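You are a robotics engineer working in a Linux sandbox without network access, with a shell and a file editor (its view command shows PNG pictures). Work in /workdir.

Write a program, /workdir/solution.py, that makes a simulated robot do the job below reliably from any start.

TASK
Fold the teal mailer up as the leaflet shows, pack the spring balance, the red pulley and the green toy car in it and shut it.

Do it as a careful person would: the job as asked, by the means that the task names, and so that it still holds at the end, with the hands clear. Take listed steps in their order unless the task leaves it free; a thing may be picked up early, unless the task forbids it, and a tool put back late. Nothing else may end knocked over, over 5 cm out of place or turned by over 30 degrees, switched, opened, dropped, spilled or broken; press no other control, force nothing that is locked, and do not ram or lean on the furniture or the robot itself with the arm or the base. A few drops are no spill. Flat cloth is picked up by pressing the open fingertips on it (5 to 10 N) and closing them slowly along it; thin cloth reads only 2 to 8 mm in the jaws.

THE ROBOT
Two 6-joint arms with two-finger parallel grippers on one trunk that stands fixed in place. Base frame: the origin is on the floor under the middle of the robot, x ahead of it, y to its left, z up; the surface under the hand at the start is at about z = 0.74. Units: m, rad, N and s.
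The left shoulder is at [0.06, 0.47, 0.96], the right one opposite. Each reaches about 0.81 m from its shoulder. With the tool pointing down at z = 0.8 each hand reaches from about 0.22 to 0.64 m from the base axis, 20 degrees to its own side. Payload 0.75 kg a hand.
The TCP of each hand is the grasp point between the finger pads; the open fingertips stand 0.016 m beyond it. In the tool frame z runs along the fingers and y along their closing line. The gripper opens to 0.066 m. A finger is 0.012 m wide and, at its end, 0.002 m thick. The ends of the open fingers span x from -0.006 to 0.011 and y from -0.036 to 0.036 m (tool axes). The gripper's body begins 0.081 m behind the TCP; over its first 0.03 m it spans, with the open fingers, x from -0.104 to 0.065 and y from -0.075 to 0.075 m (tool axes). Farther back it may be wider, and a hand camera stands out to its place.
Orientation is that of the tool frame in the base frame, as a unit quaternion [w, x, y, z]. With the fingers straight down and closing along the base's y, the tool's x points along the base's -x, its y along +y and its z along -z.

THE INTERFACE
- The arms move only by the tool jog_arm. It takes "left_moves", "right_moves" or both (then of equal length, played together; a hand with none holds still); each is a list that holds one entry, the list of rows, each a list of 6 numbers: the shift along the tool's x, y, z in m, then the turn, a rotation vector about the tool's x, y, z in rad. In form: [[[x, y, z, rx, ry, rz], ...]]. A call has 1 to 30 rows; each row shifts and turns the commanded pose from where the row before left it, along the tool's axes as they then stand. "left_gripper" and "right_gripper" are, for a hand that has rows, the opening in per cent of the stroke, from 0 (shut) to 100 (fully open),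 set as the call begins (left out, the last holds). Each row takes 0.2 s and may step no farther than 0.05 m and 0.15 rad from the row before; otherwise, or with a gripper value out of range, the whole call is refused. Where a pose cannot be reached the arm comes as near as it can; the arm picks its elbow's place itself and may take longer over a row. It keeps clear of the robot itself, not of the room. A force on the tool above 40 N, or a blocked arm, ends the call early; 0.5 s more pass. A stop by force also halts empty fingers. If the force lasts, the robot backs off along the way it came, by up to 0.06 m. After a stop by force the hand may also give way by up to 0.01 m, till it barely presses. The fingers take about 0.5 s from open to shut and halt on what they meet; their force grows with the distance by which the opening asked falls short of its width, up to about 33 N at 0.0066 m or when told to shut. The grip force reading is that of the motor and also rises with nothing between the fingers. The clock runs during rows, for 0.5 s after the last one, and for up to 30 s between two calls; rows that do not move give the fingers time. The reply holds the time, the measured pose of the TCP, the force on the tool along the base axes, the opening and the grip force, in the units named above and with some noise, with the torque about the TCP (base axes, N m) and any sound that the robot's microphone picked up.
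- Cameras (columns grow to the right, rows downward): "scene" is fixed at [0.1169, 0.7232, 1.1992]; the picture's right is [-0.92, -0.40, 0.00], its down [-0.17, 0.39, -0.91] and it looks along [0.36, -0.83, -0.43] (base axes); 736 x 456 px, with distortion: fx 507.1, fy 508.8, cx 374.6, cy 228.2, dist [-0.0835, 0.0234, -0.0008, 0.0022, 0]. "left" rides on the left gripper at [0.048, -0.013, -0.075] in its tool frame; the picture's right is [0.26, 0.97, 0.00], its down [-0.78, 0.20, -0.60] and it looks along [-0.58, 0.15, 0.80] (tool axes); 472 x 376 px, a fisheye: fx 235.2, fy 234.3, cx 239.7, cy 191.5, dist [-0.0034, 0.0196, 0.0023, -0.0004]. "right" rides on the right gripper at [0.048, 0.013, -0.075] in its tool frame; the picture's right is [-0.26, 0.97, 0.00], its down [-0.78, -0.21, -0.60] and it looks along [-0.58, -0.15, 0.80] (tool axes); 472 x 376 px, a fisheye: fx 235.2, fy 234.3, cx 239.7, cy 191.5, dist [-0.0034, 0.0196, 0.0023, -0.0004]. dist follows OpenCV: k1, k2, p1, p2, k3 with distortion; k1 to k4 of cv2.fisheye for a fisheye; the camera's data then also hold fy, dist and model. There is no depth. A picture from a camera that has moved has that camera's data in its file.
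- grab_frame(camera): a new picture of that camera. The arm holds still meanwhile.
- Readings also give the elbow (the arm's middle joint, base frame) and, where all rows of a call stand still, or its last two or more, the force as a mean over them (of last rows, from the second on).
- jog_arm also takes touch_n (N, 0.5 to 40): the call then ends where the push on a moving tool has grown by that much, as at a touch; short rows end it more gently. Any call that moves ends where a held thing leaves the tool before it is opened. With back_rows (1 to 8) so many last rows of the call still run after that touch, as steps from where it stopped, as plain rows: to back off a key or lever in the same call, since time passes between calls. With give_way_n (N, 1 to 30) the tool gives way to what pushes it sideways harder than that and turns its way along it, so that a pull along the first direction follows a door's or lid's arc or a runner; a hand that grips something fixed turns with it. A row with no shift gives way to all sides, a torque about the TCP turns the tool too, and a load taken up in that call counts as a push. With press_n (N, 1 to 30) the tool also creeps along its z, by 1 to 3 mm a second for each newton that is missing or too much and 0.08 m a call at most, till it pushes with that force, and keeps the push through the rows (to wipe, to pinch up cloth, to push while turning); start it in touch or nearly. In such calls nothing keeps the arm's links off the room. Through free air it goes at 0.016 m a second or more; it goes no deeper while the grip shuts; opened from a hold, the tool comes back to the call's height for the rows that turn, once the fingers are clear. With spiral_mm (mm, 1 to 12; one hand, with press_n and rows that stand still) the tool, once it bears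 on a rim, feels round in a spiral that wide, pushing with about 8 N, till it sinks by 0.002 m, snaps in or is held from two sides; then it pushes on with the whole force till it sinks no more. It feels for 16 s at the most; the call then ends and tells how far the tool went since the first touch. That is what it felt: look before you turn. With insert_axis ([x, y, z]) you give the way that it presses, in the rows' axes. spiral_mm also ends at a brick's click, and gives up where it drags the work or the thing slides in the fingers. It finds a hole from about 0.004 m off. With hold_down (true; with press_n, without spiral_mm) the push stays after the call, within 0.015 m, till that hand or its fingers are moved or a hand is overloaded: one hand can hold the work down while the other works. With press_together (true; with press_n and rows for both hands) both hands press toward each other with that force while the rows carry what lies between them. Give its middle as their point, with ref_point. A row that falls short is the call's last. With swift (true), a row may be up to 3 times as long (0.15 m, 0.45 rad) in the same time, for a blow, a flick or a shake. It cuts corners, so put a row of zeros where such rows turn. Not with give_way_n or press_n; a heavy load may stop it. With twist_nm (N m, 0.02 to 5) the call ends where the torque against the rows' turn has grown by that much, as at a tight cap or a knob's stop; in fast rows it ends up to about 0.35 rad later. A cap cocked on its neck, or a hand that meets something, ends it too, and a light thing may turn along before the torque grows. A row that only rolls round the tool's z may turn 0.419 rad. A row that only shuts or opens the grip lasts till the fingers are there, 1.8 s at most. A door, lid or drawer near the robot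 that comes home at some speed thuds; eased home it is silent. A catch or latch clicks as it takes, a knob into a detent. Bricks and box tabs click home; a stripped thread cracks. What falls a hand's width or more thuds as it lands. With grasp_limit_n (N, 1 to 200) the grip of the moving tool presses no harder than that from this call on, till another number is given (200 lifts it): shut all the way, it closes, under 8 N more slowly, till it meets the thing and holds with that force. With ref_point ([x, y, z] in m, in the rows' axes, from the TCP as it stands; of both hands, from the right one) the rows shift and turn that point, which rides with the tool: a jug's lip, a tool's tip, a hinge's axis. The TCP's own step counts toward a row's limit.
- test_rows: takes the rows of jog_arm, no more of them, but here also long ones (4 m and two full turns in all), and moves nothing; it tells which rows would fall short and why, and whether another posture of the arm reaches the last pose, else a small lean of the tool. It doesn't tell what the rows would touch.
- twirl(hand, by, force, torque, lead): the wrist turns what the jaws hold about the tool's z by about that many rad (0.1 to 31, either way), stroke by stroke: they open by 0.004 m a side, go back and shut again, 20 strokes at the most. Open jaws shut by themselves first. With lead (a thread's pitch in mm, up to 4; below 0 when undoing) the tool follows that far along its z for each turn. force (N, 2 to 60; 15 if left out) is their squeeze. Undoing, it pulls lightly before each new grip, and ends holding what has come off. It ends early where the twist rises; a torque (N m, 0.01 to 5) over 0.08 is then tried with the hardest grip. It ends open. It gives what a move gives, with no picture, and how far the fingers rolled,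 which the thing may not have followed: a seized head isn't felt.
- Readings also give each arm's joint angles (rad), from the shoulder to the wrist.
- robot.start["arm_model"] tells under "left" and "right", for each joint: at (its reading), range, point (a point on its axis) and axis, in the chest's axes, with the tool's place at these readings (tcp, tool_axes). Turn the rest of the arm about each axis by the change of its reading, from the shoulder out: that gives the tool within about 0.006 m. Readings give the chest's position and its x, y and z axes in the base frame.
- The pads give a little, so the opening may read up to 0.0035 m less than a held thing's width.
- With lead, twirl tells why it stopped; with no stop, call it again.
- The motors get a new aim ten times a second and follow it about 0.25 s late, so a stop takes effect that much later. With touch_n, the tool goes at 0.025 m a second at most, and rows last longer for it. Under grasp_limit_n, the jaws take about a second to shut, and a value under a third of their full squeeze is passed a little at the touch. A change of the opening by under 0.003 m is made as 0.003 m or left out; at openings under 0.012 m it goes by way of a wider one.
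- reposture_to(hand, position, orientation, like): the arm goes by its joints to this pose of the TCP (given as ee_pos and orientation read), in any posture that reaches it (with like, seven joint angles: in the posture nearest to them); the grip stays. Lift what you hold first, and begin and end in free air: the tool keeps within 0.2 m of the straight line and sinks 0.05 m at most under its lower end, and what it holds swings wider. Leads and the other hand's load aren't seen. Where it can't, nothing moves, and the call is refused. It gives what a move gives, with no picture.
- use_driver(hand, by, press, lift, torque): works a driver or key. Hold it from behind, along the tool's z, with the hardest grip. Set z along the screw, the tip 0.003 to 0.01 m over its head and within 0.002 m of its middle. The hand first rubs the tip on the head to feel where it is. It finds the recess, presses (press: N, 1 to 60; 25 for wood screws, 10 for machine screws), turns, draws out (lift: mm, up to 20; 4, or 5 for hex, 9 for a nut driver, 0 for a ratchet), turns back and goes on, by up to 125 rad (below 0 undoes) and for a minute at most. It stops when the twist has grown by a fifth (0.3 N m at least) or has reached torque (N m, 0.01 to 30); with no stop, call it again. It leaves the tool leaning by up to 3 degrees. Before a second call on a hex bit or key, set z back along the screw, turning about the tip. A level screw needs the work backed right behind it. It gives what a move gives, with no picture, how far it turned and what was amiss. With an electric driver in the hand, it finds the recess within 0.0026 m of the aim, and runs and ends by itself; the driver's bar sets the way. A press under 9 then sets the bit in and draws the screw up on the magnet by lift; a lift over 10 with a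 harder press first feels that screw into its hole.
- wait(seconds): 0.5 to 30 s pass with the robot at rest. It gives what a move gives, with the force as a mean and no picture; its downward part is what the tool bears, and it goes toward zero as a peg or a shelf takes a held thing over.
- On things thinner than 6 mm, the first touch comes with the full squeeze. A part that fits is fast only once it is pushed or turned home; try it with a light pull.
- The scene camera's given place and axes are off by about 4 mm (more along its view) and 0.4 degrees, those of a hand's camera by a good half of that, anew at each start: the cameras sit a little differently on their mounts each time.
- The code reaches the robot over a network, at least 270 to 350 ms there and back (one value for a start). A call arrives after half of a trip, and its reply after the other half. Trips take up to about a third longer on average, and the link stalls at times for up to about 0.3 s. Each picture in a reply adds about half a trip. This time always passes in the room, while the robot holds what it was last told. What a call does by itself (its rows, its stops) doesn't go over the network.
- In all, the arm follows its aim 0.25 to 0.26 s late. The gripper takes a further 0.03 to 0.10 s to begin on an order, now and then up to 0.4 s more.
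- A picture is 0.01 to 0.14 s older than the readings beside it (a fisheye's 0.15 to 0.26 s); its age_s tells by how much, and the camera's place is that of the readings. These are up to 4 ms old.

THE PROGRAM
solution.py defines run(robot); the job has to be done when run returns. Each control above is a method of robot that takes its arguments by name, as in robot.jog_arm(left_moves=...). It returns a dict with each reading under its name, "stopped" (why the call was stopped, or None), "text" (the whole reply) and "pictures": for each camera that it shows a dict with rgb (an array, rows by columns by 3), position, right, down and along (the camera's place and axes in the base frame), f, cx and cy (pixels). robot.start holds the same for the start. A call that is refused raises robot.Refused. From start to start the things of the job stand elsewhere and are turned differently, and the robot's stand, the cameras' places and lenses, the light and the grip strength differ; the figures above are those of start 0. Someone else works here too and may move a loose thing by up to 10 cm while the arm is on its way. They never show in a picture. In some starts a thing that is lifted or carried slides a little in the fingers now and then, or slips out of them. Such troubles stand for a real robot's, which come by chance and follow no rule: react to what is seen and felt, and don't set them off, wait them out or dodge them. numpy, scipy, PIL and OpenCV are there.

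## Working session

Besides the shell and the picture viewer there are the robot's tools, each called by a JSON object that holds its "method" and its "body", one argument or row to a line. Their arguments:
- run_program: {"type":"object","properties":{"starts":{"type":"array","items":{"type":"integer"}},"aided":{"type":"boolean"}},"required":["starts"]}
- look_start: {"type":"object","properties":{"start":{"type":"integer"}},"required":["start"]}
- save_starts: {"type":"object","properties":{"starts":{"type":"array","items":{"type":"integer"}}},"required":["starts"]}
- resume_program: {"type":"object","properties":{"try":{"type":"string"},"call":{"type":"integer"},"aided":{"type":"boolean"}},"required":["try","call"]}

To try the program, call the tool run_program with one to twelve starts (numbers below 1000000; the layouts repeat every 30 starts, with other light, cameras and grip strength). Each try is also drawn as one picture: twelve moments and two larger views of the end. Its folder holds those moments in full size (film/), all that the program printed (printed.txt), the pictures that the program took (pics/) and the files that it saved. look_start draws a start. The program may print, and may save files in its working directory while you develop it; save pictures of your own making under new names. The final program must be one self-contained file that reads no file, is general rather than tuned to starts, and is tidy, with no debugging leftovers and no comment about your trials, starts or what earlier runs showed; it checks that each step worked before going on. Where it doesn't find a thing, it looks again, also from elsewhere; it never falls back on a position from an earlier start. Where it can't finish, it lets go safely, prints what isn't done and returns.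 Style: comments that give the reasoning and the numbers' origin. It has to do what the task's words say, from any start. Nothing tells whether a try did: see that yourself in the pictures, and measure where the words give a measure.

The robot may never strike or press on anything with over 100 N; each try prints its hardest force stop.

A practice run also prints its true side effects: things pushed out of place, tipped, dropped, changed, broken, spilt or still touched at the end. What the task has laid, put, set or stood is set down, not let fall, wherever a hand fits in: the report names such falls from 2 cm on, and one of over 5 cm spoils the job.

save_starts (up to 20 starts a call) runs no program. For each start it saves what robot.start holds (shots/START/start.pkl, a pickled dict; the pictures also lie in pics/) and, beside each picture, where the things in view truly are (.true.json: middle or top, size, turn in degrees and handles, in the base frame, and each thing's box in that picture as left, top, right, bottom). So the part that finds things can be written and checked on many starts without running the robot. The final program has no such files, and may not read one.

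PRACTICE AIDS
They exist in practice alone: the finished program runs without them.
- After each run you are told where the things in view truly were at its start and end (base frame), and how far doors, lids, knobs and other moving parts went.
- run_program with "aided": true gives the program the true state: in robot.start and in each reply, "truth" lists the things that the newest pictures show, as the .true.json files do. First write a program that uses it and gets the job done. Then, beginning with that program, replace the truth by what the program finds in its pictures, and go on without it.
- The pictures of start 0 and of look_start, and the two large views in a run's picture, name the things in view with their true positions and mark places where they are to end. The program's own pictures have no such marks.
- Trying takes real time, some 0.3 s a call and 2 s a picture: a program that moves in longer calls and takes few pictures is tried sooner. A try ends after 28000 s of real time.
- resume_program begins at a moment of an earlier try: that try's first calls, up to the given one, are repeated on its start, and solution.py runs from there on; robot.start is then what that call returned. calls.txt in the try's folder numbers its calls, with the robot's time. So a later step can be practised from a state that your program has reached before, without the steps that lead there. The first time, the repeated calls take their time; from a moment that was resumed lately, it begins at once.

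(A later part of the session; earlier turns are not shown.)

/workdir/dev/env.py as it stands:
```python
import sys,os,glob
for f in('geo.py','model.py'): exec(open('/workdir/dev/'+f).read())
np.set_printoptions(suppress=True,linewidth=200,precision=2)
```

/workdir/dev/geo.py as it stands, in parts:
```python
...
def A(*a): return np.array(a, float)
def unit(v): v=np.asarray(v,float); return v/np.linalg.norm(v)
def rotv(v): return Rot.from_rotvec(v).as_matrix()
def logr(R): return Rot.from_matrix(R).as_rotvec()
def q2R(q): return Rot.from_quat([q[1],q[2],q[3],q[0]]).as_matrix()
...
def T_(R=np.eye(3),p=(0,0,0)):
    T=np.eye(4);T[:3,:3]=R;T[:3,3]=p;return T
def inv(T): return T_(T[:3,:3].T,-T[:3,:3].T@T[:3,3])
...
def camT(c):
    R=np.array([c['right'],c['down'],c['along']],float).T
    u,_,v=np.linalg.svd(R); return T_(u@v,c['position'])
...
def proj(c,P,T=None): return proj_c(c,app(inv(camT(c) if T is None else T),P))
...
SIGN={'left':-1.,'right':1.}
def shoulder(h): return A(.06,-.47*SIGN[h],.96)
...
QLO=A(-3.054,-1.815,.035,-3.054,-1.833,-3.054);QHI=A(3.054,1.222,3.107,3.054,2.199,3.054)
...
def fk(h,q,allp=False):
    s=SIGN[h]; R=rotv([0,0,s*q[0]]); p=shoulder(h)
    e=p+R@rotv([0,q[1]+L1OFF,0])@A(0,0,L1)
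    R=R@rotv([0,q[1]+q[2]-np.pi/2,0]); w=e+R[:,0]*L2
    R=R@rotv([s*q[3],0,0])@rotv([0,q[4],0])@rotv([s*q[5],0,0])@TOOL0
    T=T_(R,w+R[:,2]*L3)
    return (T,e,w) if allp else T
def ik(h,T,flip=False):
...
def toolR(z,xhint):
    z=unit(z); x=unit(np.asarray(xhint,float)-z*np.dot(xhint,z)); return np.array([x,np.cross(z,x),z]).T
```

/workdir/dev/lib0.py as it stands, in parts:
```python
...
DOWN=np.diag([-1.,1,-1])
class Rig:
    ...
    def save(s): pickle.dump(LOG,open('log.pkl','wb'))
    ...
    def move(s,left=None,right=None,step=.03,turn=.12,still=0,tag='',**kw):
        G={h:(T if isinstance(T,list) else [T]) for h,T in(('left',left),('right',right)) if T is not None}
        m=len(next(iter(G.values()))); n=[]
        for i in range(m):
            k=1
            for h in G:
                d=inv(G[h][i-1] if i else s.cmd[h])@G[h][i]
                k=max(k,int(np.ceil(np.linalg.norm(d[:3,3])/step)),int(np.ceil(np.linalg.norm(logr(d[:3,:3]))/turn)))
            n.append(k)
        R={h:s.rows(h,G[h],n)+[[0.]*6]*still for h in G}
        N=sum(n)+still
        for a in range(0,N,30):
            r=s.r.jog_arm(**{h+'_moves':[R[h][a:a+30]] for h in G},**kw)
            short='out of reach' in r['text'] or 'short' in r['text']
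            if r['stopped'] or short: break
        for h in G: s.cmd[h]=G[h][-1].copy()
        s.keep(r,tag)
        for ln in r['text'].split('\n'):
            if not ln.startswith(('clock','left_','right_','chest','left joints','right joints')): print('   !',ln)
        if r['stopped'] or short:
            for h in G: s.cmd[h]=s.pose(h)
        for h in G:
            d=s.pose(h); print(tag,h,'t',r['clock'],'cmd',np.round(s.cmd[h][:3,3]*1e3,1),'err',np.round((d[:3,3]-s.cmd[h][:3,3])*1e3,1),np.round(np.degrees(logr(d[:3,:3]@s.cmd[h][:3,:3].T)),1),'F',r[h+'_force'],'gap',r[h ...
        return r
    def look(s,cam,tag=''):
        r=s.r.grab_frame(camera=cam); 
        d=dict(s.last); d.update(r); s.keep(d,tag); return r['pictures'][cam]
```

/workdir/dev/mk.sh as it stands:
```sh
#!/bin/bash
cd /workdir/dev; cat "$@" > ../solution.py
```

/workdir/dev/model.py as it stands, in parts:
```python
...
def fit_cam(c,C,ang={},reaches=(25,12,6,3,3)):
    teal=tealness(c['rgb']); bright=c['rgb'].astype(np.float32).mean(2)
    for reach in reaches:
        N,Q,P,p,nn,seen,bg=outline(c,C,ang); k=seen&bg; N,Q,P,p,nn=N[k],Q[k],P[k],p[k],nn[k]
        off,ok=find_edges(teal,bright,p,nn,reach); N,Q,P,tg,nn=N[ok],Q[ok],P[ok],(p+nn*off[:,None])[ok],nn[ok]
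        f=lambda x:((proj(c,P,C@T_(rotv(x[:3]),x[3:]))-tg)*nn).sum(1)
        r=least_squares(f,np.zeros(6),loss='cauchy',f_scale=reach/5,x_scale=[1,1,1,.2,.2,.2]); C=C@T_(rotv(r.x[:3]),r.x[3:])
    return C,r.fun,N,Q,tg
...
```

View /workdir/dev/z.png

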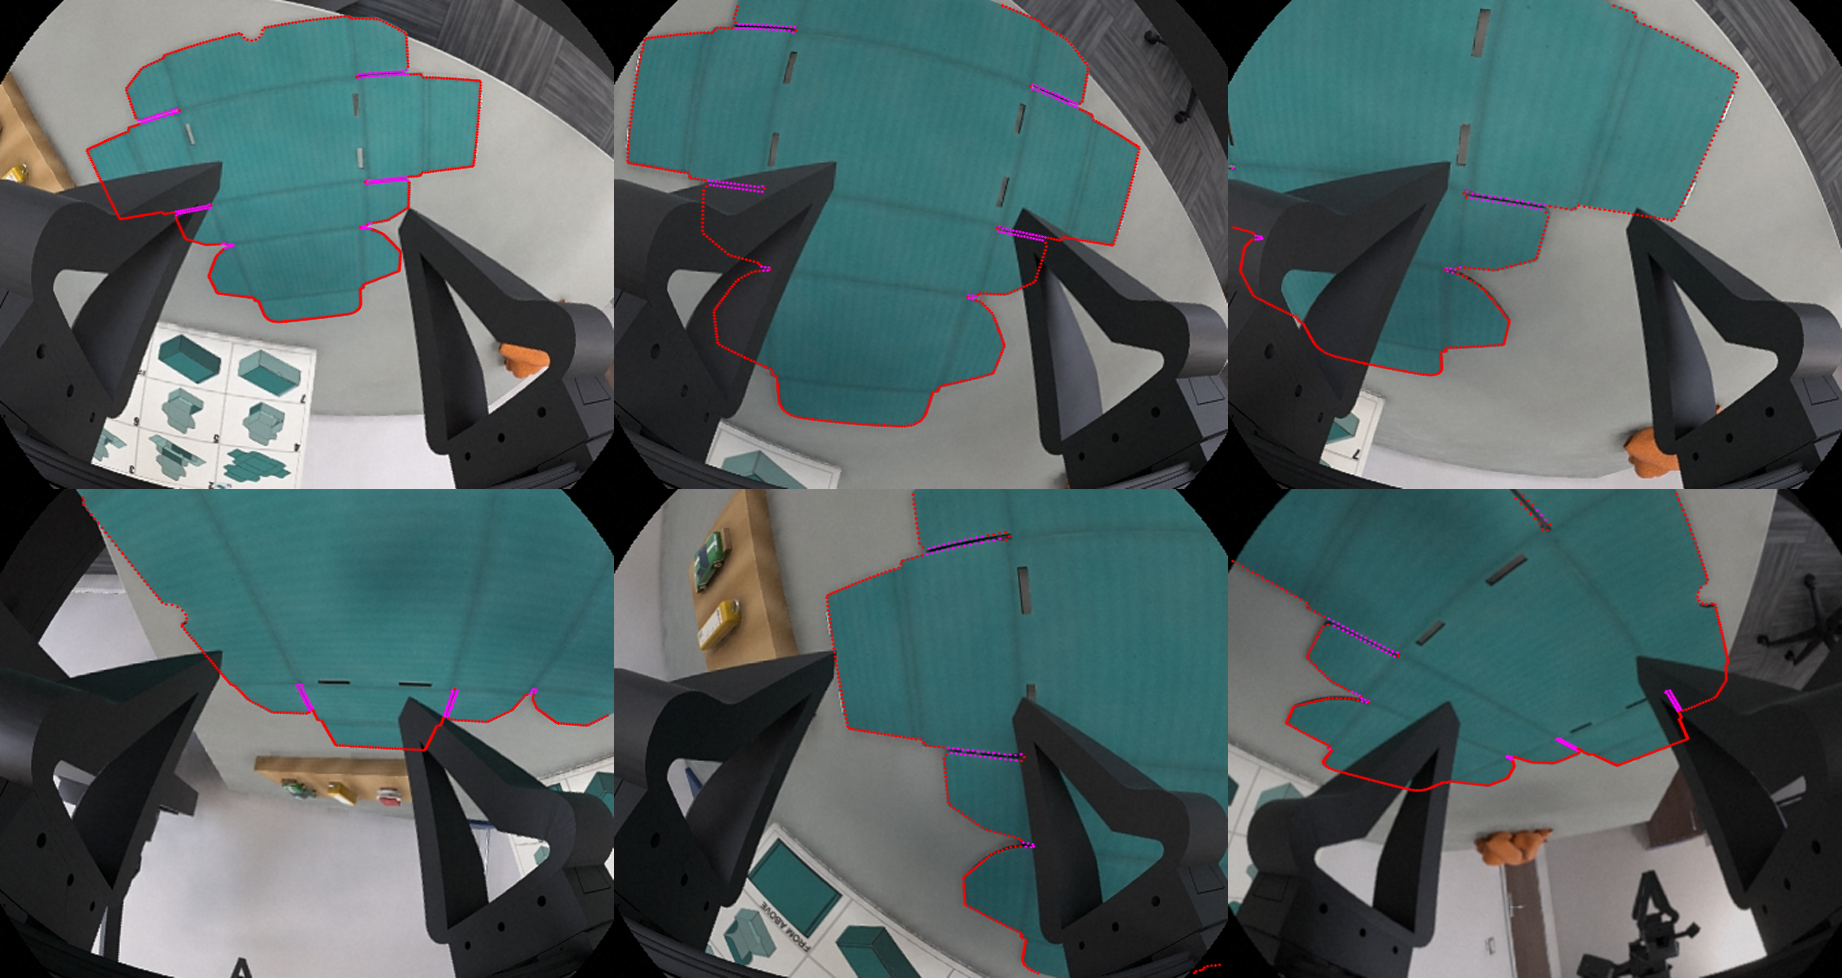

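```bash
cd /workdir; sed -i 's/^            d=s.pose(h); print(tag,h/            d=s.pose(h)\n            if tag[:1]!="_": print(tag,h/' dev/lib0.py; cat > dev/e1.py <<'E'
def run(robot):
    g=Rig(robot); rng=np.random.default_rng(int(robot.start['left_ee_pos'][0]*1e4))
    m=[t for t in robot.start['truth'] if t['name']=='teal mailer'][0]['centre']
    park={'left':T_(DOWN,(.33,.42,.95)),'right':T_(DOWN,(.33,-.35,.98))}
    def okq(q): return q is not None and (q>QLO+.15).all() and (q<QHI-.1).all() and q[4]>.25 and abs(q[3])<1.4 and abs(q[5])<2.6
    for h in('left','right'):
        s=-SIGN[h]; n=0
        g.move(**{('right' if h=='left' else 'left'):park['right' if h=='left' else 'left']},tag='_p')
        g.move(**{h:T_(toolR((0,-.5*s,-1),(-1,0,0)),(.38,.05*s,.92))},tag='_p')
        while n<24:
            z=A(rng.uniform(-.4,.4),-s*rng.uniform(-.4,1.),-1); a=rng.uniform(-1.6,1.6)
            p=A(m[0]+rng.uniform(0,.15),m[1]+rng.uniform(-.15,.15),rng.uniform(.81,.9))
            T=T_(toolR(z,(-np.cos(a),np.sin(a),0)),p); a0=g.cmd[h]; w=logr(a0[:3,:3].T@T[:3,:3])
            if (p-T[:3,2]*.15)[0]<.33: continue
            if not all(okq(ik(h,T_(a0[:3,:3]@rotv(w*t),a0[:3,3]*(1-t)+p*t))) for t in np.linspace(.1,1,10)): continue
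            n+=1
            g.move(**{h:T},tag='_big'); g.look(h,'cal')
            for k in range(7):
                d=unit(rng.normal(size=3))*rng.choice([.003,.008,.02]); T2=g.cmd[h].copy(); T2[:3,3]+=d
                if not okq(ik(h,T2)) or T2[2,3]<.8: continue
                g.move(**{h:T2},tag='_small',step=.01)
                if k==3 and n%4==0: g.look(h,'cal')
    g.save()
E
dev/mk.sh geo.py lib0.py e1.py
```

```text
(no output)
```

{"method": "run_program", "body": {
  "starts": [4,23],
  "aided": true
}}

```text
start 4: the program ran to its end; ended at 562 s after 432 calls; force stops 0; side effects: none; picture: runs/005_start4/film.png
truly, at the start (base frame, m): teal mailer middle [0.355, 0.019, 0.741], turned -88.0 degrees; spring balance middle [0.48, -0.301, 0.77], turned -132.0 degrees; teal mailer inside top [0.359, 0.019, 0.743], turned -88.0 degrees; red pulley middle [0.533, -0.346, 0.77], turned -132.0 degrees; green toy car middle [0.429, -0.253, 0.774], turned -132.0 degrees; teal mailer front wall middle [0.272, 0.016, 0.741], turned to 0.0 degrees (shut 90.0, open 0.0); teal mailer back wall middle [0.439, 0.023, 0.741], turned to -0.0 degrees (shut 90.0, open 0.0); teal mailer left outer wall middle [0.351, 0.137, 0.741], turned to -0.0 degrees (shut 90.0, open 0.0); teal mailer right outer wall middle [0.36, -0.099, 0.741], turned to -0.0 degrees (shut 90.0, open 0.0); teal mailer left front ear middle [0.269, 0.125, 0.741], turned to -0.0 degrees (shut 90.0, open 0.0); teal mailer left back ear middle [0.433, 0.131, 0.741], turned to 0.0 degrees (shut 90.0, open 0.0); teal mailer right front ear middle [0.277, -0.092, 0.741], turned to -0.0 degrees (shut 90.0, open 0.0); teal mailer right back ear middle [0.441, -0.086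, 0.741], turned to 0.0 degrees (shut 90.0, open 0.0); teal mailer left wall top middle [0.349, 0.17, 0.741], turned to 0.0 degrees (shut 90.0, open 0.0); green car front right wheel middle [0.406, -0.263, 0.768], turned to 0.0 degrees (shut 0.0, open 360.0); teal mailer right wall top middle [0.361, -0.131, 0.741], turned to 0.0 degrees (shut 90.0, open 0.0)
truly, at the end (base frame, m): teal mailer middle [0.355, 0.019, 0.741], turned -88.0 degrees; spring balance middle [0.48, -0.301, 0.77], turned -132.0 degrees; teal mailer inside top [0.359, 0.019, 0.743], turned -88.0 degrees; red pulley middle [0.533, -0.346, 0.77], turned -132.0 degrees; green toy car middle [0.429, -0.253, 0.774], turned -132.0 degrees; teal mailer front wall middle [0.272, 0.016, 0.741], turned to 0.0 degrees (shut 90.0, open 0.0); teal mailer back wall middle [0.439, 0.023, 0.741], turned to -0.0 degrees (shut 90.0, open 0.0); teal mailer right outer wall middle [0.36, -0.099, 0.741], turned to -0.0 degrees (shut 90.0, open 0.0); teal mailer left outer wall middle [0.351, 0.137, 0.741], turned to -0.0 degrees (shut 90.0, open 0.0); teal mailer right front ear middle [0.277, -0.092, 0.741], turned to -0.0 degrees (shut 90.0, open 0.0); teal mailer left front ear middle [0.269, 0.125, 0.741], turned to -0.0 degrees (shut 90.0, open 0.0); teal mailer right back ear middle [0.441, -0.086, 0.741], turned to 0.0 degrees (shut 90.0, open 0.0); teal mailer left back ear middle [0.433, 0.131, 0.741], turned to 0.0 degrees (shut 90.0, open 0.0); teal mailer right wall top middle [0.361, -0.131, 0.741], turned to 0.0 degrees (shut 90.0, open 0.0); teal mailer left wall top middle [0.349, 0.17, 0.741], turned to 0.0 degrees (shut 90.0, open 0.0); teal mailer lid middle [0.52, 0.026, 0.741], turned to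 -0.0 degrees (shut 90.0, open 0.0)
truly, parts that move: teal mailer front wall turns from 90 (shut) to 0 (open) degrees: 0 at the start, 0 to 0 on the way, 0 at the end; teal mailer back wall turns from 90 (shut) to 0 (open) degrees: -0 at the start, -0 to -0 on the way, -0 at the end; teal mailer left outer wall turns from 90 (shut) to 0 (open) degrees: -0 at the start, -0 to -0 on the way, -0 at the end; teal mailer right outer wall turns from 90 (shut) to 0 (open) degrees: -0 at the start, -0 to -0 on the way, -0 at the end; teal mailer left front ear turns from 90 (shut) to 0 (open) degrees: -0 at the start, -0 to -0 on the way, -0 at the end; teal mailer left back ear turns from 90 (shut) to 0 (open) degrees: 0 at the start, 0 to 0 on the way, 0 at the end; teal mailer right front ear turns from 90 (shut) to 0 (open) degrees: -0 at the start, -0 to -0 on the way, -0 at the end; teal mailer right back ear turns from 90 (shut) to 0 (open) degrees: 0 at the start, 0 to 0 on the way, 0 at the end

start 23: the program ran to its end; ended at 565 s after 440 calls; force stops 0; side effects: none; picture: runs/005_start23/film.png
truly, at the start (base frame, m): teal mailer middle [0.343, 0.072, 0.741], turned -95.0 degrees; spring balance middle [0.44, -0.339, 0.77], turned 4.0 degrees; teal mailer inside top [0.347, 0.071, 0.743], turned -95.0 degrees; red pulley middle [0.433, -0.269, 0.77], turned 4.0 degrees; green toy car middle [0.442, -0.409, 0.774], turned 4.0 degrees; green car rear left wheel middle [0.419, -0.4, 0.768], turned to 0.0 degrees (shut 0.0, open 360.0); goods board middle [0.437, -0.339, 0.754], turned 4.0 degrees; green car front left wheel middle [0.465, -0.397, 0.768], turned to 0.0 degrees (shut 0.0, open 360.0); teal mailer back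 wall middle [0.426, 0.064, 0.741], turned to -0.0 degrees (shut 90.0, open 0.0); teal mailer right outer wall middle [0.332, -0.046, 0.741], turned to -0.0 degrees (shut 90.0, open 0.0); teal mailer right back ear middle [0.415, -0.044, 0.741], turned to 0.0 degrees (shut 90.0, open 0.0); teal mailer front wall middle [0.26, 0.079, 0.741], turned to 0.0 degrees (shut 90.0, open 0.0); teal mailer right wall top middle [0.329, -0.079, 0.741], turned to 0.0 degrees (shut 90.0, open 0.0); teal mailer right front ear middle [0.251, -0.029, 0.741], turned to -0.0 degrees (shut 90.0, open 0.0); teal mailer right inner wall middle [0.326, -0.111, 0.741], turned to 0.0 degrees (shut 90.0, open 0.0); teal mailer lid middle [0.508, 0.056, 0.741], turned to -0.0 degrees (shut 90.0, open 0.0)
truly, at the end (base frame, m): teal mailer middle [0.343, 0.072, 0.741], turned -95.0 degrees; spring balance middle [0.44, -0.339, 0.77], turned 4.0 degrees; teal mailer inside top [0.347, 0.071, 0.743], turned -95.0 degrees; red pulley middle [0.433, -0.269, 0.77], turned 4.0 degrees; green toy car middle [0.442, -0.409, 0.774], turned 4.0 degrees; teal mailer right wall top middle [0.329, -0.079, 0.741], turned to 0.0 degrees (shut 90.0, open 0.0); teal mailer right outer wall middle [0.332, -0.046, 0.741], turned to -0.0 degrees (shut 90.0, open 0.0); teal mailer right inner wall middle [0.326, -0.111, 0.741], turned to 0.0 degrees (shut 90.0, open 0.0); teal mailer right back ear middle [0.415, -0.044, 0.741], turned to 0.0 degrees (shut 90.0, open 0.0); teal mailer right front ear middle [0.251, -0.029, 0.741], turned to -0.0 degrees (shut 90.0, open 0.0); teal mailer right lid wing middle [0.499, -0.042, 0.741], turned to 0.0 degrees (shut 90.0, open 0.0); teal mailer back wall middle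 [0.426, 0.064, 0.741], turned to -0.0 degrees (shut 90.0, open 0.0); teal mailer front wall middle [0.26, 0.079, 0.741], turned to 0.0 degrees (shut 90.0, open 0.0); teal mailer lid middle [0.508, 0.056, 0.741], turned to -0.0 degrees (shut 90.0, open 0.0); teal mailer left back ear middle [0.435, 0.172, 0.741], turned to 0.0 degrees (shut 90.0, open 0.0); teal mailer left outer wall middle [0.354, 0.189, 0.741], turned to -0.0 degrees (shut 90.0, open 0.0)
truly, parts that move: green car rear left wheel turns from 0 (shut) to 360 (open) degrees: 0 at the start, 0 to 0 on the way, 0 at the end; green car front left wheel turns from 0 (shut) to 360 (open) degrees: 0 at the start, 0 to 0 on the way, 0 at the end; teal mailer back wall turns from 90 (shut) to 0 (open) degrees: -0 at the start, -0 to -0 on the way, -0 at the end; teal mailer right outer wall turns from 90 (shut) to 0 (open) degrees: -0 at the start, -0 to -0 on the way, -0 at the end; teal mailer right back ear turns from 90 (shut) to 0 (open) degrees: 0 at the start, 0 to 0 on the way, 0 at the end; teal mailer front wall turns from 90 (shut) to 0 (open) degrees: 0 at the start, 0 to 0 on the way, 0 at the end; teal mailer right wall top turns from 90 (shut) to 0 (open) degrees: 0 at the start, 0 to 0 on the way, 0 at the end; teal mailer right front ear turns from 90 (shut) to 0 (open) degrees: -0 at the start, -0 to -0 on the way, -0 at the end
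```

```bash
cd /workdir; ls runs; grep -c . runs/005_start4/printed.txt; sort runs/005_start*/printed.txt | cut -c1-120 | uniq -c | head; cat > dev/c.py <<'E'
exec(open('dev/env.py').read())
import matplotlib
E
python3 dev/c.py; python3 -c "import numba" ; which gcc g++; python3 -c "import mujoco"
```

```text
003_start0
004_start0
005_start23
005_start4
0Traceback (most recent call last):
  File "/workdir/dev/c.py", line 2, in <module>
    import matplotlib
ModuleNotFoundError: No module named 'matplotlib'
Traceback (most recent call last):
  File "<string>", line 1, in <module>
    import numba
ModuleNotFoundError: No module named 'numba'
which: no gcc in (/usr/local/sbin:/usr/local/bin:/usr/sbin:/usr/bin:/sbin:/bin)
which: no g++ in (/usr/local/sbin:/usr/local/bin:/usr/sbin:/usr/bin:/sbin:/bin)
```

```bash
cd /workdir; cat >> dev/env.py <<'E'
def plots(series,out='/workdir/dev/z.png',cols=3,w=500,h=300):
    ims=[]
    for title,sets in series:
        im=np.full((h,w,3),255,np.uint8); X=np.concatenate([np.asarray(s[0],float) for s in sets]); Y=np.concatenate([np.asarray(s[1],float) for s in sets])
        x0,x1,y0,y1=X.min(),X.max()+1e-9,Y.min(),Y.max()+1e-9
        f=lambda x,y:(int(45+(x-x0)/(x1-x0)*(w-55)),int(h-20-(y-y0)/(y1-y0)*(h-40)))
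        for t in np.linspace(0,1,5):
            y=y0+t*(y1-y0); cv2.line(im,f(x0,y),f(x1,y),(220,220,220)); cv2.putText(im,'%.3g'%y,(0,f(x0,y)[1]+4),0,.4,(0,0,0))
            x=x0+t*(x1-x0); cv2.putText(im,'%.3g'%x,(f(x,y0)[0]-20,h-4),0,.4,(0,0,0))
        for k,s in enumerate(sets):
            col=[(0,0,255),(255,0,0),(0,160,0),(0,0,0),(255,0,255),(0,160,220)][k%6]
            for x,y in zip(s[0],s[1]): cv2.circle(im,f(x,y),2,col,-1)
        cv2.putText(im,title,(50,14),0,.5,(0,0,0)); ims.append(im)
    while len(ims)%cols: ims.append(np.full((h,w,3),255,np.uint8))
    cv2.imwrite(out,np.vstack([np.hstack(ims[i:i+cols]) for i in range(0,len(ims),cols)]))
def axes(h,q):
    s=SIGN[h]; T,e,w=fk(h,q,True); R=rotv([0,0,s*q[0]]); y=R[:,1]; f=unit(w-e)
    return np.array([[0,0,s],y,y,s*f,rotv(s*f*q[3])@y,s*T[:3,2]]),np.array([shoulder(h),shoulder(h),e,w,w,w]),T,e,w
def levers(h,q):
    ax,pt,T,e,w=axes(h,q); g=A(0,0,-1)
    pts=[(e,1),(w,2),(w+T[:3,2]*.1,5)]
    return np.array([[np.dot(np.cross(p-pt[j],g),ax[j]) if j<=m else 0 for p,m in pts]+[np.dot(np.cross(T[:3,0],g),ax[j])] for j in range(6)])
E
cat > dev/c.py <<'E'
exec(open('dev/env.py').read())
S=[[] for j in range(6)]
for run in('005_start4','005_start23'):
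  L=pickle.load(open(f'runs/{run}/log.pkl','rb'))
  for h in SIGN:
    prev=None;D=[]
    for l in L:
        if l['text']=='taken': continue
        T=l['cmd'][h]; qm=ik(h,T_(q2R(l[h+'_orientation']),l[h+'_ee_pos'])); qm=np.delete(l[h+'_joint angles'],2)
        if prev is not None and not np.allclose(T,prev) and l['tag']=='_small': D.append((ik(h,T),ik(h,prev),qm,pm,levers(h,qm)))
        prev=T;pm=qm
    qc,qp,qm,pm,lv=map(np.array,zip(*D))
    if h=='left' and run=='005_start4':
      for j in range(6):
        e=(qm-qc)[:,j]*1e3; d=(qm-pm)[:,j]*1e3; x=lv[:,j]@A(.5,1,1.,0) if j else qm[:,0]
        if j==5: x=lv[:,j,3]
        S[j]=('j%d'%j,[(x[k],e[k]) for k in(d>2.5,d<-2.5,abs(d)<=2.5)])
      for j in (0,1,2):
        e0=(pm-qc)[:,j]*1e3; d=(qm-pm)[:,j]*1e3; S.append(('move vs pre-err %d'%j,[(e0,d)]))
plots(S)
E
python3 dev/c.py
```

```text
(no output)
```

View /workdir/dev/z.png

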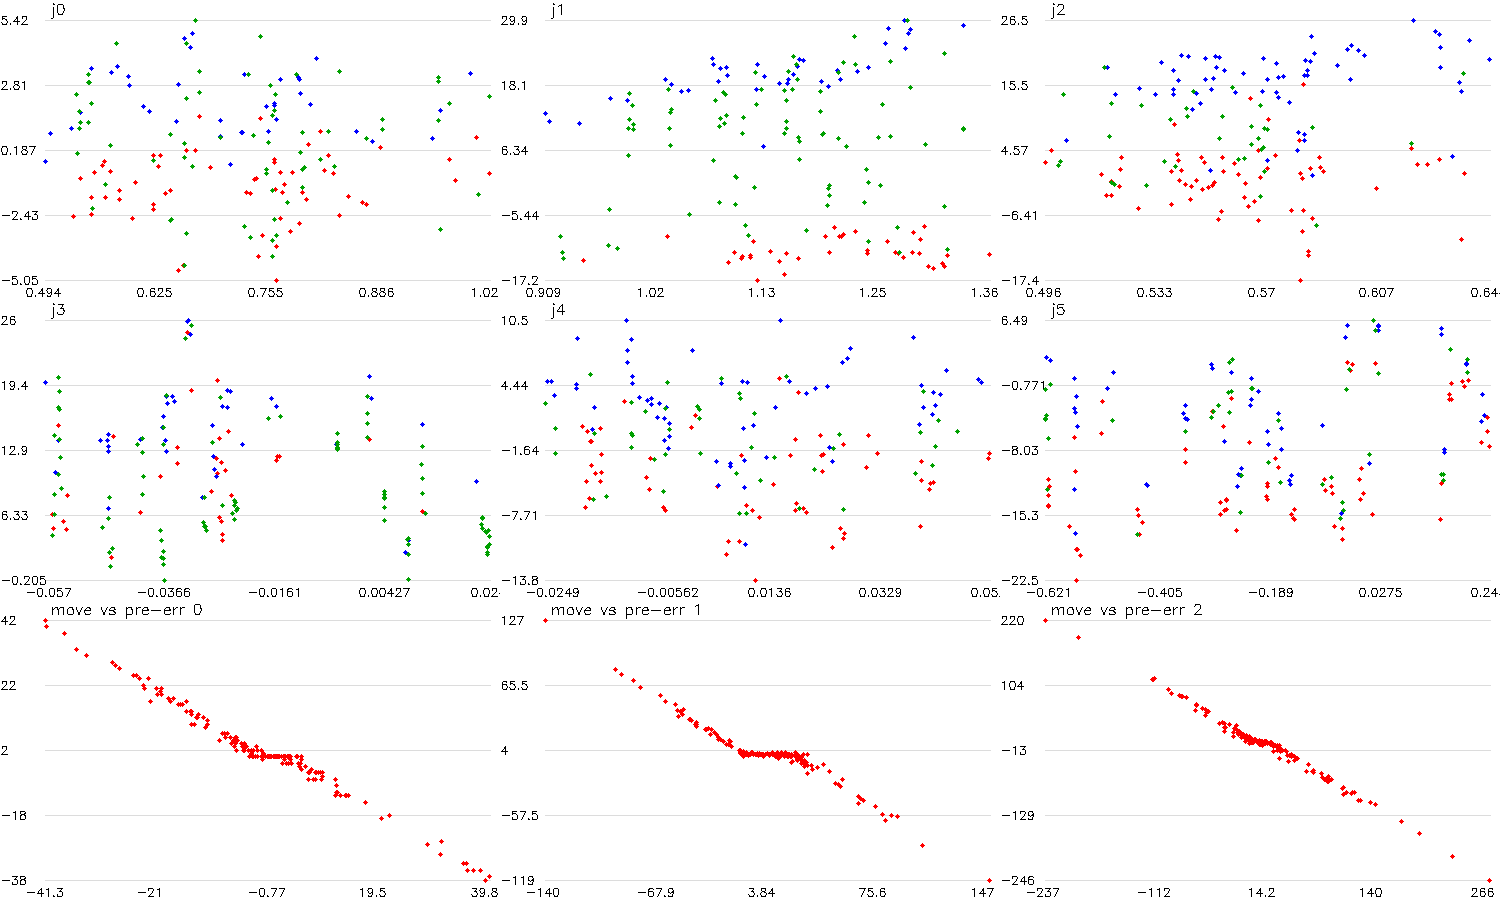

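```bash
cd /workdir; cat > dev/c.py <<'E'
exec(open('dev/env.py').read())
for run in('005_start4','005_start23'):
  L=pickle.load(open(f'runs/{run}/log.pkl','rb'))
  for h in SIGN:
    prev=None;D=[];T0=L[0]['cmd'][h]
    for l in L:
        if l['text']=='taken': continue
        T=l['cmd'][h]; qm=np.delete(l[h+'_joint angles'],2)
        if prev is not None and not np.allclose(T,prev) and l['tag']=='_small':
            q=ik(h,T); J=np.array([(ik(h,T0@T_(rotv(d[:3]),d[3:])@inv(T0)@T)-q)/1e-4 for d in np.eye(6)*1e-4]).T
            D.append((q,J,qm,pm,levers(h,qm)))
        prev=T;pm=qm
    qc,J,qm,pm,lv=map(np.array,zip(*D))
    def pred(x):
        q=qc+J@x[:6]*1e-3; ld=lv@A(x[6],1,x[7],x[8]); p=x[9:].reshape(3,6)*1e-3
        g=p[0]*ld; w=p[1]+p[2]*abs(ld)
        return np.clip(pm,q+g-w,q+g+w)
    x0=np.r_[np.zeros(6),.5,1,0,np.zeros(6),np.full(6,3),np.zeros(6)]
    r=least_squares(lambda x:np.r_[((pred(x)-qm)*1e3).ravel(),(x-x0)*.02,(x[6:9]-x0[6:9])*3],x0,loss='soft_l1')
    x=r.x; print(run,h,'off',x[:6],'to DOWN',logr(T0[:3,:3].T@DOWN)*1e3,'mass',x[6:9]); print(x[9:].reshape(3,6)); print('rms',((pred(x)-qm)*1e3).std(0))
    e=np.array([fk(h,a)[:3,3]-fk(h,b)[:3,3] for a,b in zip(pred(x),qm)]); print('mm',e.std(0)*1e3)
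E
python3 dev/c.py
```

```text
Traceback (most recent call last):
  File "/workdir/dev/c.py", line 20, in <module>
    x=r.x; print(run,h,'off',x[:6],'to DOWN',logr(T0[:3,:3].T@DOWN)*1e3,'mass',x[6:9]); print(x[9:].reshape(3,6)); print('rms',((pred(x)-qm)*1e3).std(0))
                                                              ^^^^
NameError: name 'DOWN' is not defined
```

```bash
cd /workdir; echo 'DOWN=np.diag([-1.,1,-1])' >> dev/geo.py; python3 dev/c.py
```

```text
005_start4 left off [20.23 -8.44 -0.42  0.43 -0.1  -8.84] to DOWN [16. -8. -6.] mass [ 0.81  1.24 -0.04]
[[   0.     12.15   17.33   68.58   33.77 -150.86]
 [   1.94   -3.63   -6.8     4.19    4.01    4.74]
 [   0.     14.7    24.62   10.44   -2.12   -9.51]]
rms [1.24 1.78 3.84 2.36 3.02 3.17]
mm [0.59 0.67 1.06]
005_start4 right off [ -3.61 -13.84   1.01   0.29   0.08  -5.73] to DOWN [ -4. -14.   0.] mass [ 0.49  2.17 -0.02]
[[ -0.    12.09   6.79  43.69  33.11 -85.62]
 [  3.12   2.74  -8.55   6.59   4.39   5.14]
 [ -0.     7.63  20.58 -43.13  32.21 -81.43]]
rms [1.6  2.32 5.03 2.31 4.16 3.63]
mm [0.74 0.77 1.29]
005_start23 left off [ 14.56 -13.87   1.25   0.02  -0.48 -10.18] to DOWN [ 14. -10.  -6.] mass [0.45 1.15 0.07]
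[[ -0.    20.01   7.48 -17.06  14.8  -40.93]
 [  2.46   3.35  -3.12   5.61   3.13   4.28]
 [  0.    10.29  20.76 -29.5   42.44  16.5 ]]
rms [2.07 2.83 5.55 2.45 3.19 4.33]
mm [1.09 1.02 1.51]
005_start23 right off [-11.79 -15.7    2.75   0.53   1.65  -4.58] to DOWN [ -6. -10.   4.] mass [ 0.67  2.01 -0.03]
[[  0.    14.88   5.21  75.62  51.83  81.31]
 [  1.67   9.46  -1.19   5.98   3.66   3.15]
 [  0.     3.93  10.22 -38.66  19.53 189.34]]
rms [2.15 3.5  6.79 2.9  5.14 4.96]
mm [0.97 1.01 1.32]
```

```bash
cd /workdir; cat >> dev/env.py <<'E'
def true_M(truth):
    T={t['name']:t for t in truth}; m=T['teal mailer']; a=[];b=[]
    flat={'front wall':(-83.5,0),'back wall':(83.5,0),'left outer wall':(0,117.8),'right outer wall':(0,-117.8),'lid':(165.4,0),'left inner wall':(0,183.1),'right inner wall':(0,-183.1),'left front ear':(-82.1,108.7),'right front ear':(-82.1,-108.7),'left back ear':(82.1,108.7),'right back ear':(82.1,-108.7),'left wall top':(0,150.7),'right wall top':(0,-150.7)}
    for n,p in flat.items():
        if 'teal mailer '+n in T: a.append(A(*p)/1e3); b.append(T['teal mailer '+n]['centre'][:2])
    a=np.array(a+[(0,0)]);b=np.array(b+[m['centre'][:2]]); ca,cb=a.mean(0),b.mean(0); u,v=a-ca,b-cb
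    yaw=np.arctan2((u[:,0]*v[:,1]-u[:,1]*v[:,0]).sum(),(u*v).sum()); R=rotv([0,0,yaw])
    return T_(R,[*(cb-R[:2,:2]@ca),.74])
E
cat > dev/c.py <<'E'
exec(open('dev/env.py').read())
out={}
for run in('005_start4','005_start23'):
  L=pickle.load(open(f'runs/{run}/log.pkl','rb')); M=true_M(L[0]['truth'])
  for i,l in enumerate(L):
    if l['tag']=='cal':
      for h,c in l['pictures'].items():
        C0=inv(M)@camT(c); C,res,N,Q,tg=fit_cam(c,C0,reaches=(30,20,12,6,3,3))
        H0=T_(q2R(l[h+'_orientation']),l[h+'_ee_pos']); H=M@C@inv(camT(c))@H0
        q=np.delete(l[h+'_joint angles'],2)
        out.setdefault((run,h),[]).append(dict(c=c,C=C,M=M,H0=H0,q=q,N=N,Q=Q,tg=tg,res=res,cmd=l['cmd'][h],F=l[h+'_force']))
        if run=='005_start4': print(h[0],len(res),'%.2f'%np.median(abs(res)),np.round((H[:3,3]-H0[:3,3])*1e3,1),np.round(np.degrees(logr(H0[:3,:3].T@H[:3,:3])),1),np.round(q,1))
pickle.dump(out,open('dev/cal.pkl','wb'))
E
time python3 dev/c.py | awk 'NR%2==0'
```

```text
l 337 0.40 [2.2 3.2 5. ] [-0.8  0.9 -1. ] [0.6 0.5 1.7 1.  0.9 1.2]
l 234 0.33 [1.8 3.2 4.2] [-1.2  0.5 -1. ] [ 1.   0.6  1.3 -0.3  1.3  1.2]
l 291 0.25 [1.4 2.4 7.2] [ 1.   0.9 -1.2] [ 0.5  0.7  1.2  0.2  1.3 -0.7]
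l 167 0.30 [1.3 6.4 2.5] [ 1.  -0.3 -1.1] [ 0.8  0.8  1.2  0.6  0.5 -1.2]
l 256 0.31 [0.3 4.2 2.7] [-0.4  0.5 -1. ] [0.8 0.6 1.5 0.6 0.7 1.1]
l 190 0.17 [1.1 5.  4.7] [ 1.1 -0.4 -1.2] [ 0.7  0.6  1.6  0.7  0.8 -1.2]
l 230 0.24 [-0.6  5.4  3.3] [-0.6 -0.2 -0.9] [ 0.9  0.8  1.  -0.1  1.1  2. ]
l 268 0.25 [-0.3  3.   5.2] [ 0.2  1.1 -1.3] [ 0.6  0.4  1.7  0.3  0.6 -0.2]
l 295 0.33 [1.8 1.7 5.3] [ 1.   0.8 -1. ] [ 0.6  0.7  1.3  0.7  1.1 -0.5]
l 176 0.23 [-0.4  2.3  2.7] [ 0.1  0.2 -0.9] [0.5 0.6 1.6 0.7 0.6 0.5]
l 265 0.31 [1.4 5.7 3.1] [ 0.1  1.  -0.7] [0.8 0.8 1.2 0.8 0.8 0.7]
l 252 0.22 [0.3 2.8 6.2] [ 0.6  1.  -1.4] [ 0.6  0.6  1.5  0.4  0.8 -0.5]
l 195 0.21 [0.5 4.  3.6] [ 0.3  0.5 -1. ] [0.7 0.8 1.3 0.8 0.8 0.2]
l 272 0.32 [2.2 2.5 5. ] [ 0.8  0.8 -1. ] [ 0.7  0.9  0.8  0.4  1.4 -0.4]
r 298 0.38 [-0.  -1.8 10.3] [-2.6 -0.6  0.3] [0.5 0.6 1.4 0.6 1.  0.7]
r 237 0.31 [ 3.5 -4.4  7.6] [-1.9 -0.2  1.1] [0.9 0.7 1.5 0.7 0.3 1.3]
r 126 0.26 [-1.4  4.6  5.5] [-0.5  1.6 -0.5] [0.8 1.  0.9 0.2 1.3 1.8]
r 231 0.23 [ 1.6 -3.1  7.6] [-2.1 -2.2  0.8] [0.7 0.7 1.5 0.9 0.7 0.3]
r 148 0.34 [0.9 5.1 7.8] [-0.8  1.2  0. ] [0.6 0.8 1.3 0.4 1.2 1.8]
r 313 0.25 [-0.6 -1.2  5.1] [-0.9 -2.8  0.3] [ 0.8  0.6  1.4  0.1  1.1 -0.7]
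r 265 0.33 [ 0.  -1.6  9.7] [-1.7  1.7  0.4] [1.  1.  0.8 0.3 0.9 1.7]
r 336 0.29 [ 0.3 -2.2  7.7] [-1.3 -3.  -0.1] [ 0.7  0.6  1.4  0.5  1.2 -0.5]
r 147 0.32 [-4.8  2.7  2.8] [0.2 1.  0.6] [ 0.8  0.7  1.4 -0.3  0.9  2.4]
r 276 0.24 [-6.3 -3.7  2.5] [-2.2 -1.2  0.1] [ 1.   0.9  0.9 -0.3  1.2  0.2]
r 208 0.18 [-2.5 -2.5 10.7] [-2.9 -0.8 -0.6] [0.7 1.  0.7 0.6 1.1 0.9]
r 194 0.12 [ 1.6 -4.2  6.5] [-2.4 -1.3  0.3] [0.9 1.  1.  0.6 0.5 0.9]
r 304 0.36 [-2.1  1.   9.7] [-2.8 -0.1 -0.6] [0.6 0.9 0.9 0.4 1.4 0.7]
r 260 0.28 [-0.8 -2.2  5.8] [-0.2 -3.   0.4] [ 0.7  0.8  1.2  0.2  1.1 -0.8]
r 165 0.25 [0.4 3.9 6.7] [0.6 1.7 0.1] [1.  0.9 1.  0.2 1.1 2.4]
real	0m7.680s
user	0m7.529s
sys	0m0.335s
```

```bash
cd /workdir; cat > dev/c.py <<'E'
exec(open('dev/env.py').read())
out=pickle.load(open('dev/cal.pkl','rb'))
for (run,h),D in out.items():
    for d in D:
        d['qr']=ik(h,d['H0']); d['X']=inv(d['H0'])@camT(d['c']); d['lv']=levers(h,d['qr'])@A(.6,1,1.5,0); d['e']=d['qr']-ik(h,d['cmd'])
        P=d['Q']; f=lambda x:proj(d['c'],P,d['C']@T_(rotv(x[:3]),x[3:]))
        d['Ct']=d['M']@d['C']
    E=np.array([d['e'] for d in D]); E-=E.mean(0)
    for name,use in(('mount+base',(0,0,0,0,1)),('offs',(1,0,0,0,0)),('offs+base',(1,0,0,0,1)),('offs+base+grav',(1,1,0,0,1)),('+scale',(1,1,0,1,1)),('+back',(1,1,1,1,1))):
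        def res(x):
            o=[]
            for d,e in zip(D,E):
                q=d['qr']+x[:6]*use[0]+x[6:12]*d['lv']*use[1]+x[12:18]*e*30*use[2]+x[18:24]*(d['qr']-D[0]['qr'])*use[3]
                B=T_(np.eye(3),shoulder(h)); B=B@T_(rotv(x[30:33]*use[4]),x[33:36]*use[4])@inv(B)
                H=B@fk(h,q); Hm=d['Ct']@inv(d['X']@T_(rotv(x[24:27]),x[27:30]))
                D_=inv(H)@Hm; o.append(np.r_[(Hm[:3,3]-H[:3,3])*1e3,logr(D_[:3,:3])*200])
            return np.array(o)
        r=least_squares(lambda x:np.r_[res(x).ravel(),x*A(*[10]*24,*[100]*3,*[300]*3,*[30]*3,*[100]*3)],np.zeros(36),loss='soft_l1',x_scale=.01)
        print(run,h,name,res(r.x).std(0))
        if name in('offs','offs+base+grav'): print('     ',np.round(r.x.reshape(6,6)[[0,1,4,5]]*1e3,1).tolist())
E
time python3 dev/c.py
```

```text
005_start4 left mount+base [0.89 1.22 1.07 1.5  1.27 1.09]
005_start4 left offs [0.71 1.04 0.79 0.79 0.97 0.71]
      [[-6.2, 5.9, -12.0, 4.9, 24.0, 11.2], [0.0, 0.0, 0.0, 0.0, 0.0, -0.0], [0.4, -1.7, -1.8, 0.4, 3.4, -3.0], [0.0, 0.0, 0.0, 0.0, 0.0, 0.0]]
005_start4 left offs+base [0.65 0.93 0.69 0.78 1.01 0.63]
005_start4 left offs+base+grav [0.66 0.95 0.7  0.61 0.96 0.65]
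      [[-4.5, -3.9, 1.4, 7.6, 24.1, 10.5], [0.0, 0.4, -7.1, -57.5, -30.3, 0.0], [0.5, -2.3, -2.3, 0.5, 3.8, -3.7], [5.3, -1.6, 0.5, 1.8, -0.9, -1.9]]
005_start4 left +scale [0.57 0.86 0.65 0.55 0.89 0.59]
005_start4 left +back [0.45 0.8  0.67 0.55 0.89 0.59]
005_start4 right mount+base [2.23 2.02 3.17 1.74 2.51 1.37]
005_start4 right offs [0.89 1.13 1.16 1.16 1.18 0.9 ]
      [[-10.5, -14.1, 21.1, 41.6, -24.6, -28.6], [0.0, -0.0, 0.0, -0.0, 0.0, 0.0], [-12.5, 4.6, 3.8, -1.7, -1.9, -4.8], [0.0, 0.0, 0.0, 0.0, 0.0, 0.0]]
005_start4 right offs+base [0.53 0.8  0.98 0.91 1.21 0.61]
005_start4 right offs+base+grav [0.54 0.95 0.9  0.66 1.04 0.64]
      [[-12.2, -24.5, 14.4, 44.2, -10.9, -28.8], [-0.0, 4.3, -20.7, -70.2, -80.9, 0.0], [-11.1, 2.9, 2.4, -1.1, 0.2, -7.2], [-10.9, 3.5, -1.3, -3.8, -0.9, -6.0]]
005_start4 right +scale [0.5  0.68 0.78 0.66 0.96 0.74]
005_start4 right +back [0.5  0.68 0.77 0.67 0.95 0.68]
005_start23 left mount+base [2.54 4.27 2.18 3.56 3.   1.75]
005_start23 left offs [0.96 1.97 1.01 1.32 2.02 1.13]
      [[-0.9, 18.4, -32.1, -32.4, 54.6, 40.5], [0.0, 0.0, -0.0, 0.0, -0.0, -0.0], [2.9, -1.6, -1.4, -2.3, 1.0, -1.2], [0.0, 0.0, 0.0, 0.0, 0.0, 0.0]]
005_start23 left offs+base [0.96 2.05 0.75 1.2  2.17 0.84]
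005_start23 left offs+base+grav [0.93 2.04 0.73 1.07 2.07 0.86]
      [[3.2, 20.4, -22.5, -26.9, 47.8, 39.5], [0.0, -7.6, 20.1, -50.9, -75.0, 0.0], [1.7, -3.7, -2.8, -1.6, 1.8, -2.1], [2.5, -6.5, -0.4, 5.2, -2.1, -0.2]]
005_start23 left +scale [0.7  1.69 0.72 1.01 1.99 0.97]
005_start23 left +back [0.67 1.7  0.69 1.04 1.94 0.98]
005_start23 right mount+base [1.88 1.94 3.91 2.05 1.37 2.  ]
005_start23 right offs [0.77 1.07 0.71 0.45 0.69 0.59]
      [[-29.6, 6.8, -9.2, 55.9, 39.0, 24.5], [0.0, -0.0, 0.0, -0.0, 0.0, 0.0], [-2.1, 0.5, 0.6, 1.3, 2.5, -2.2], [0.0, 0.0, 0.0, 0.0, 0.0, 0.0]]
005_start23 right offs+base [0.56 0.79 0.51 0.41 0.71 0.46]
005_start23 right offs+base+grav [0.57 0.79 0.49 0.37 0.66 0.45]
      [[-16.3, 10.3, 0.0, 60.8, 34.5, 32.2], [0.0, -1.2, -6.1, -38.4, -28.2, 0.0], [-1.8, 1.7, 1.4, 1.0, 2.5, -2.4], [-3.4, -7.7, -1.8, 5.6, -3.5, 0.9]]
005_start23 right +scale [0.5  0.75 0.47 0.37 0.65 0.4 ]
005_start23 right +back [0.47 0.75 0.45 0.37 0.65 0.38]
real	0m42.485s
user	0m42.334s
sys	0m0.063s
```

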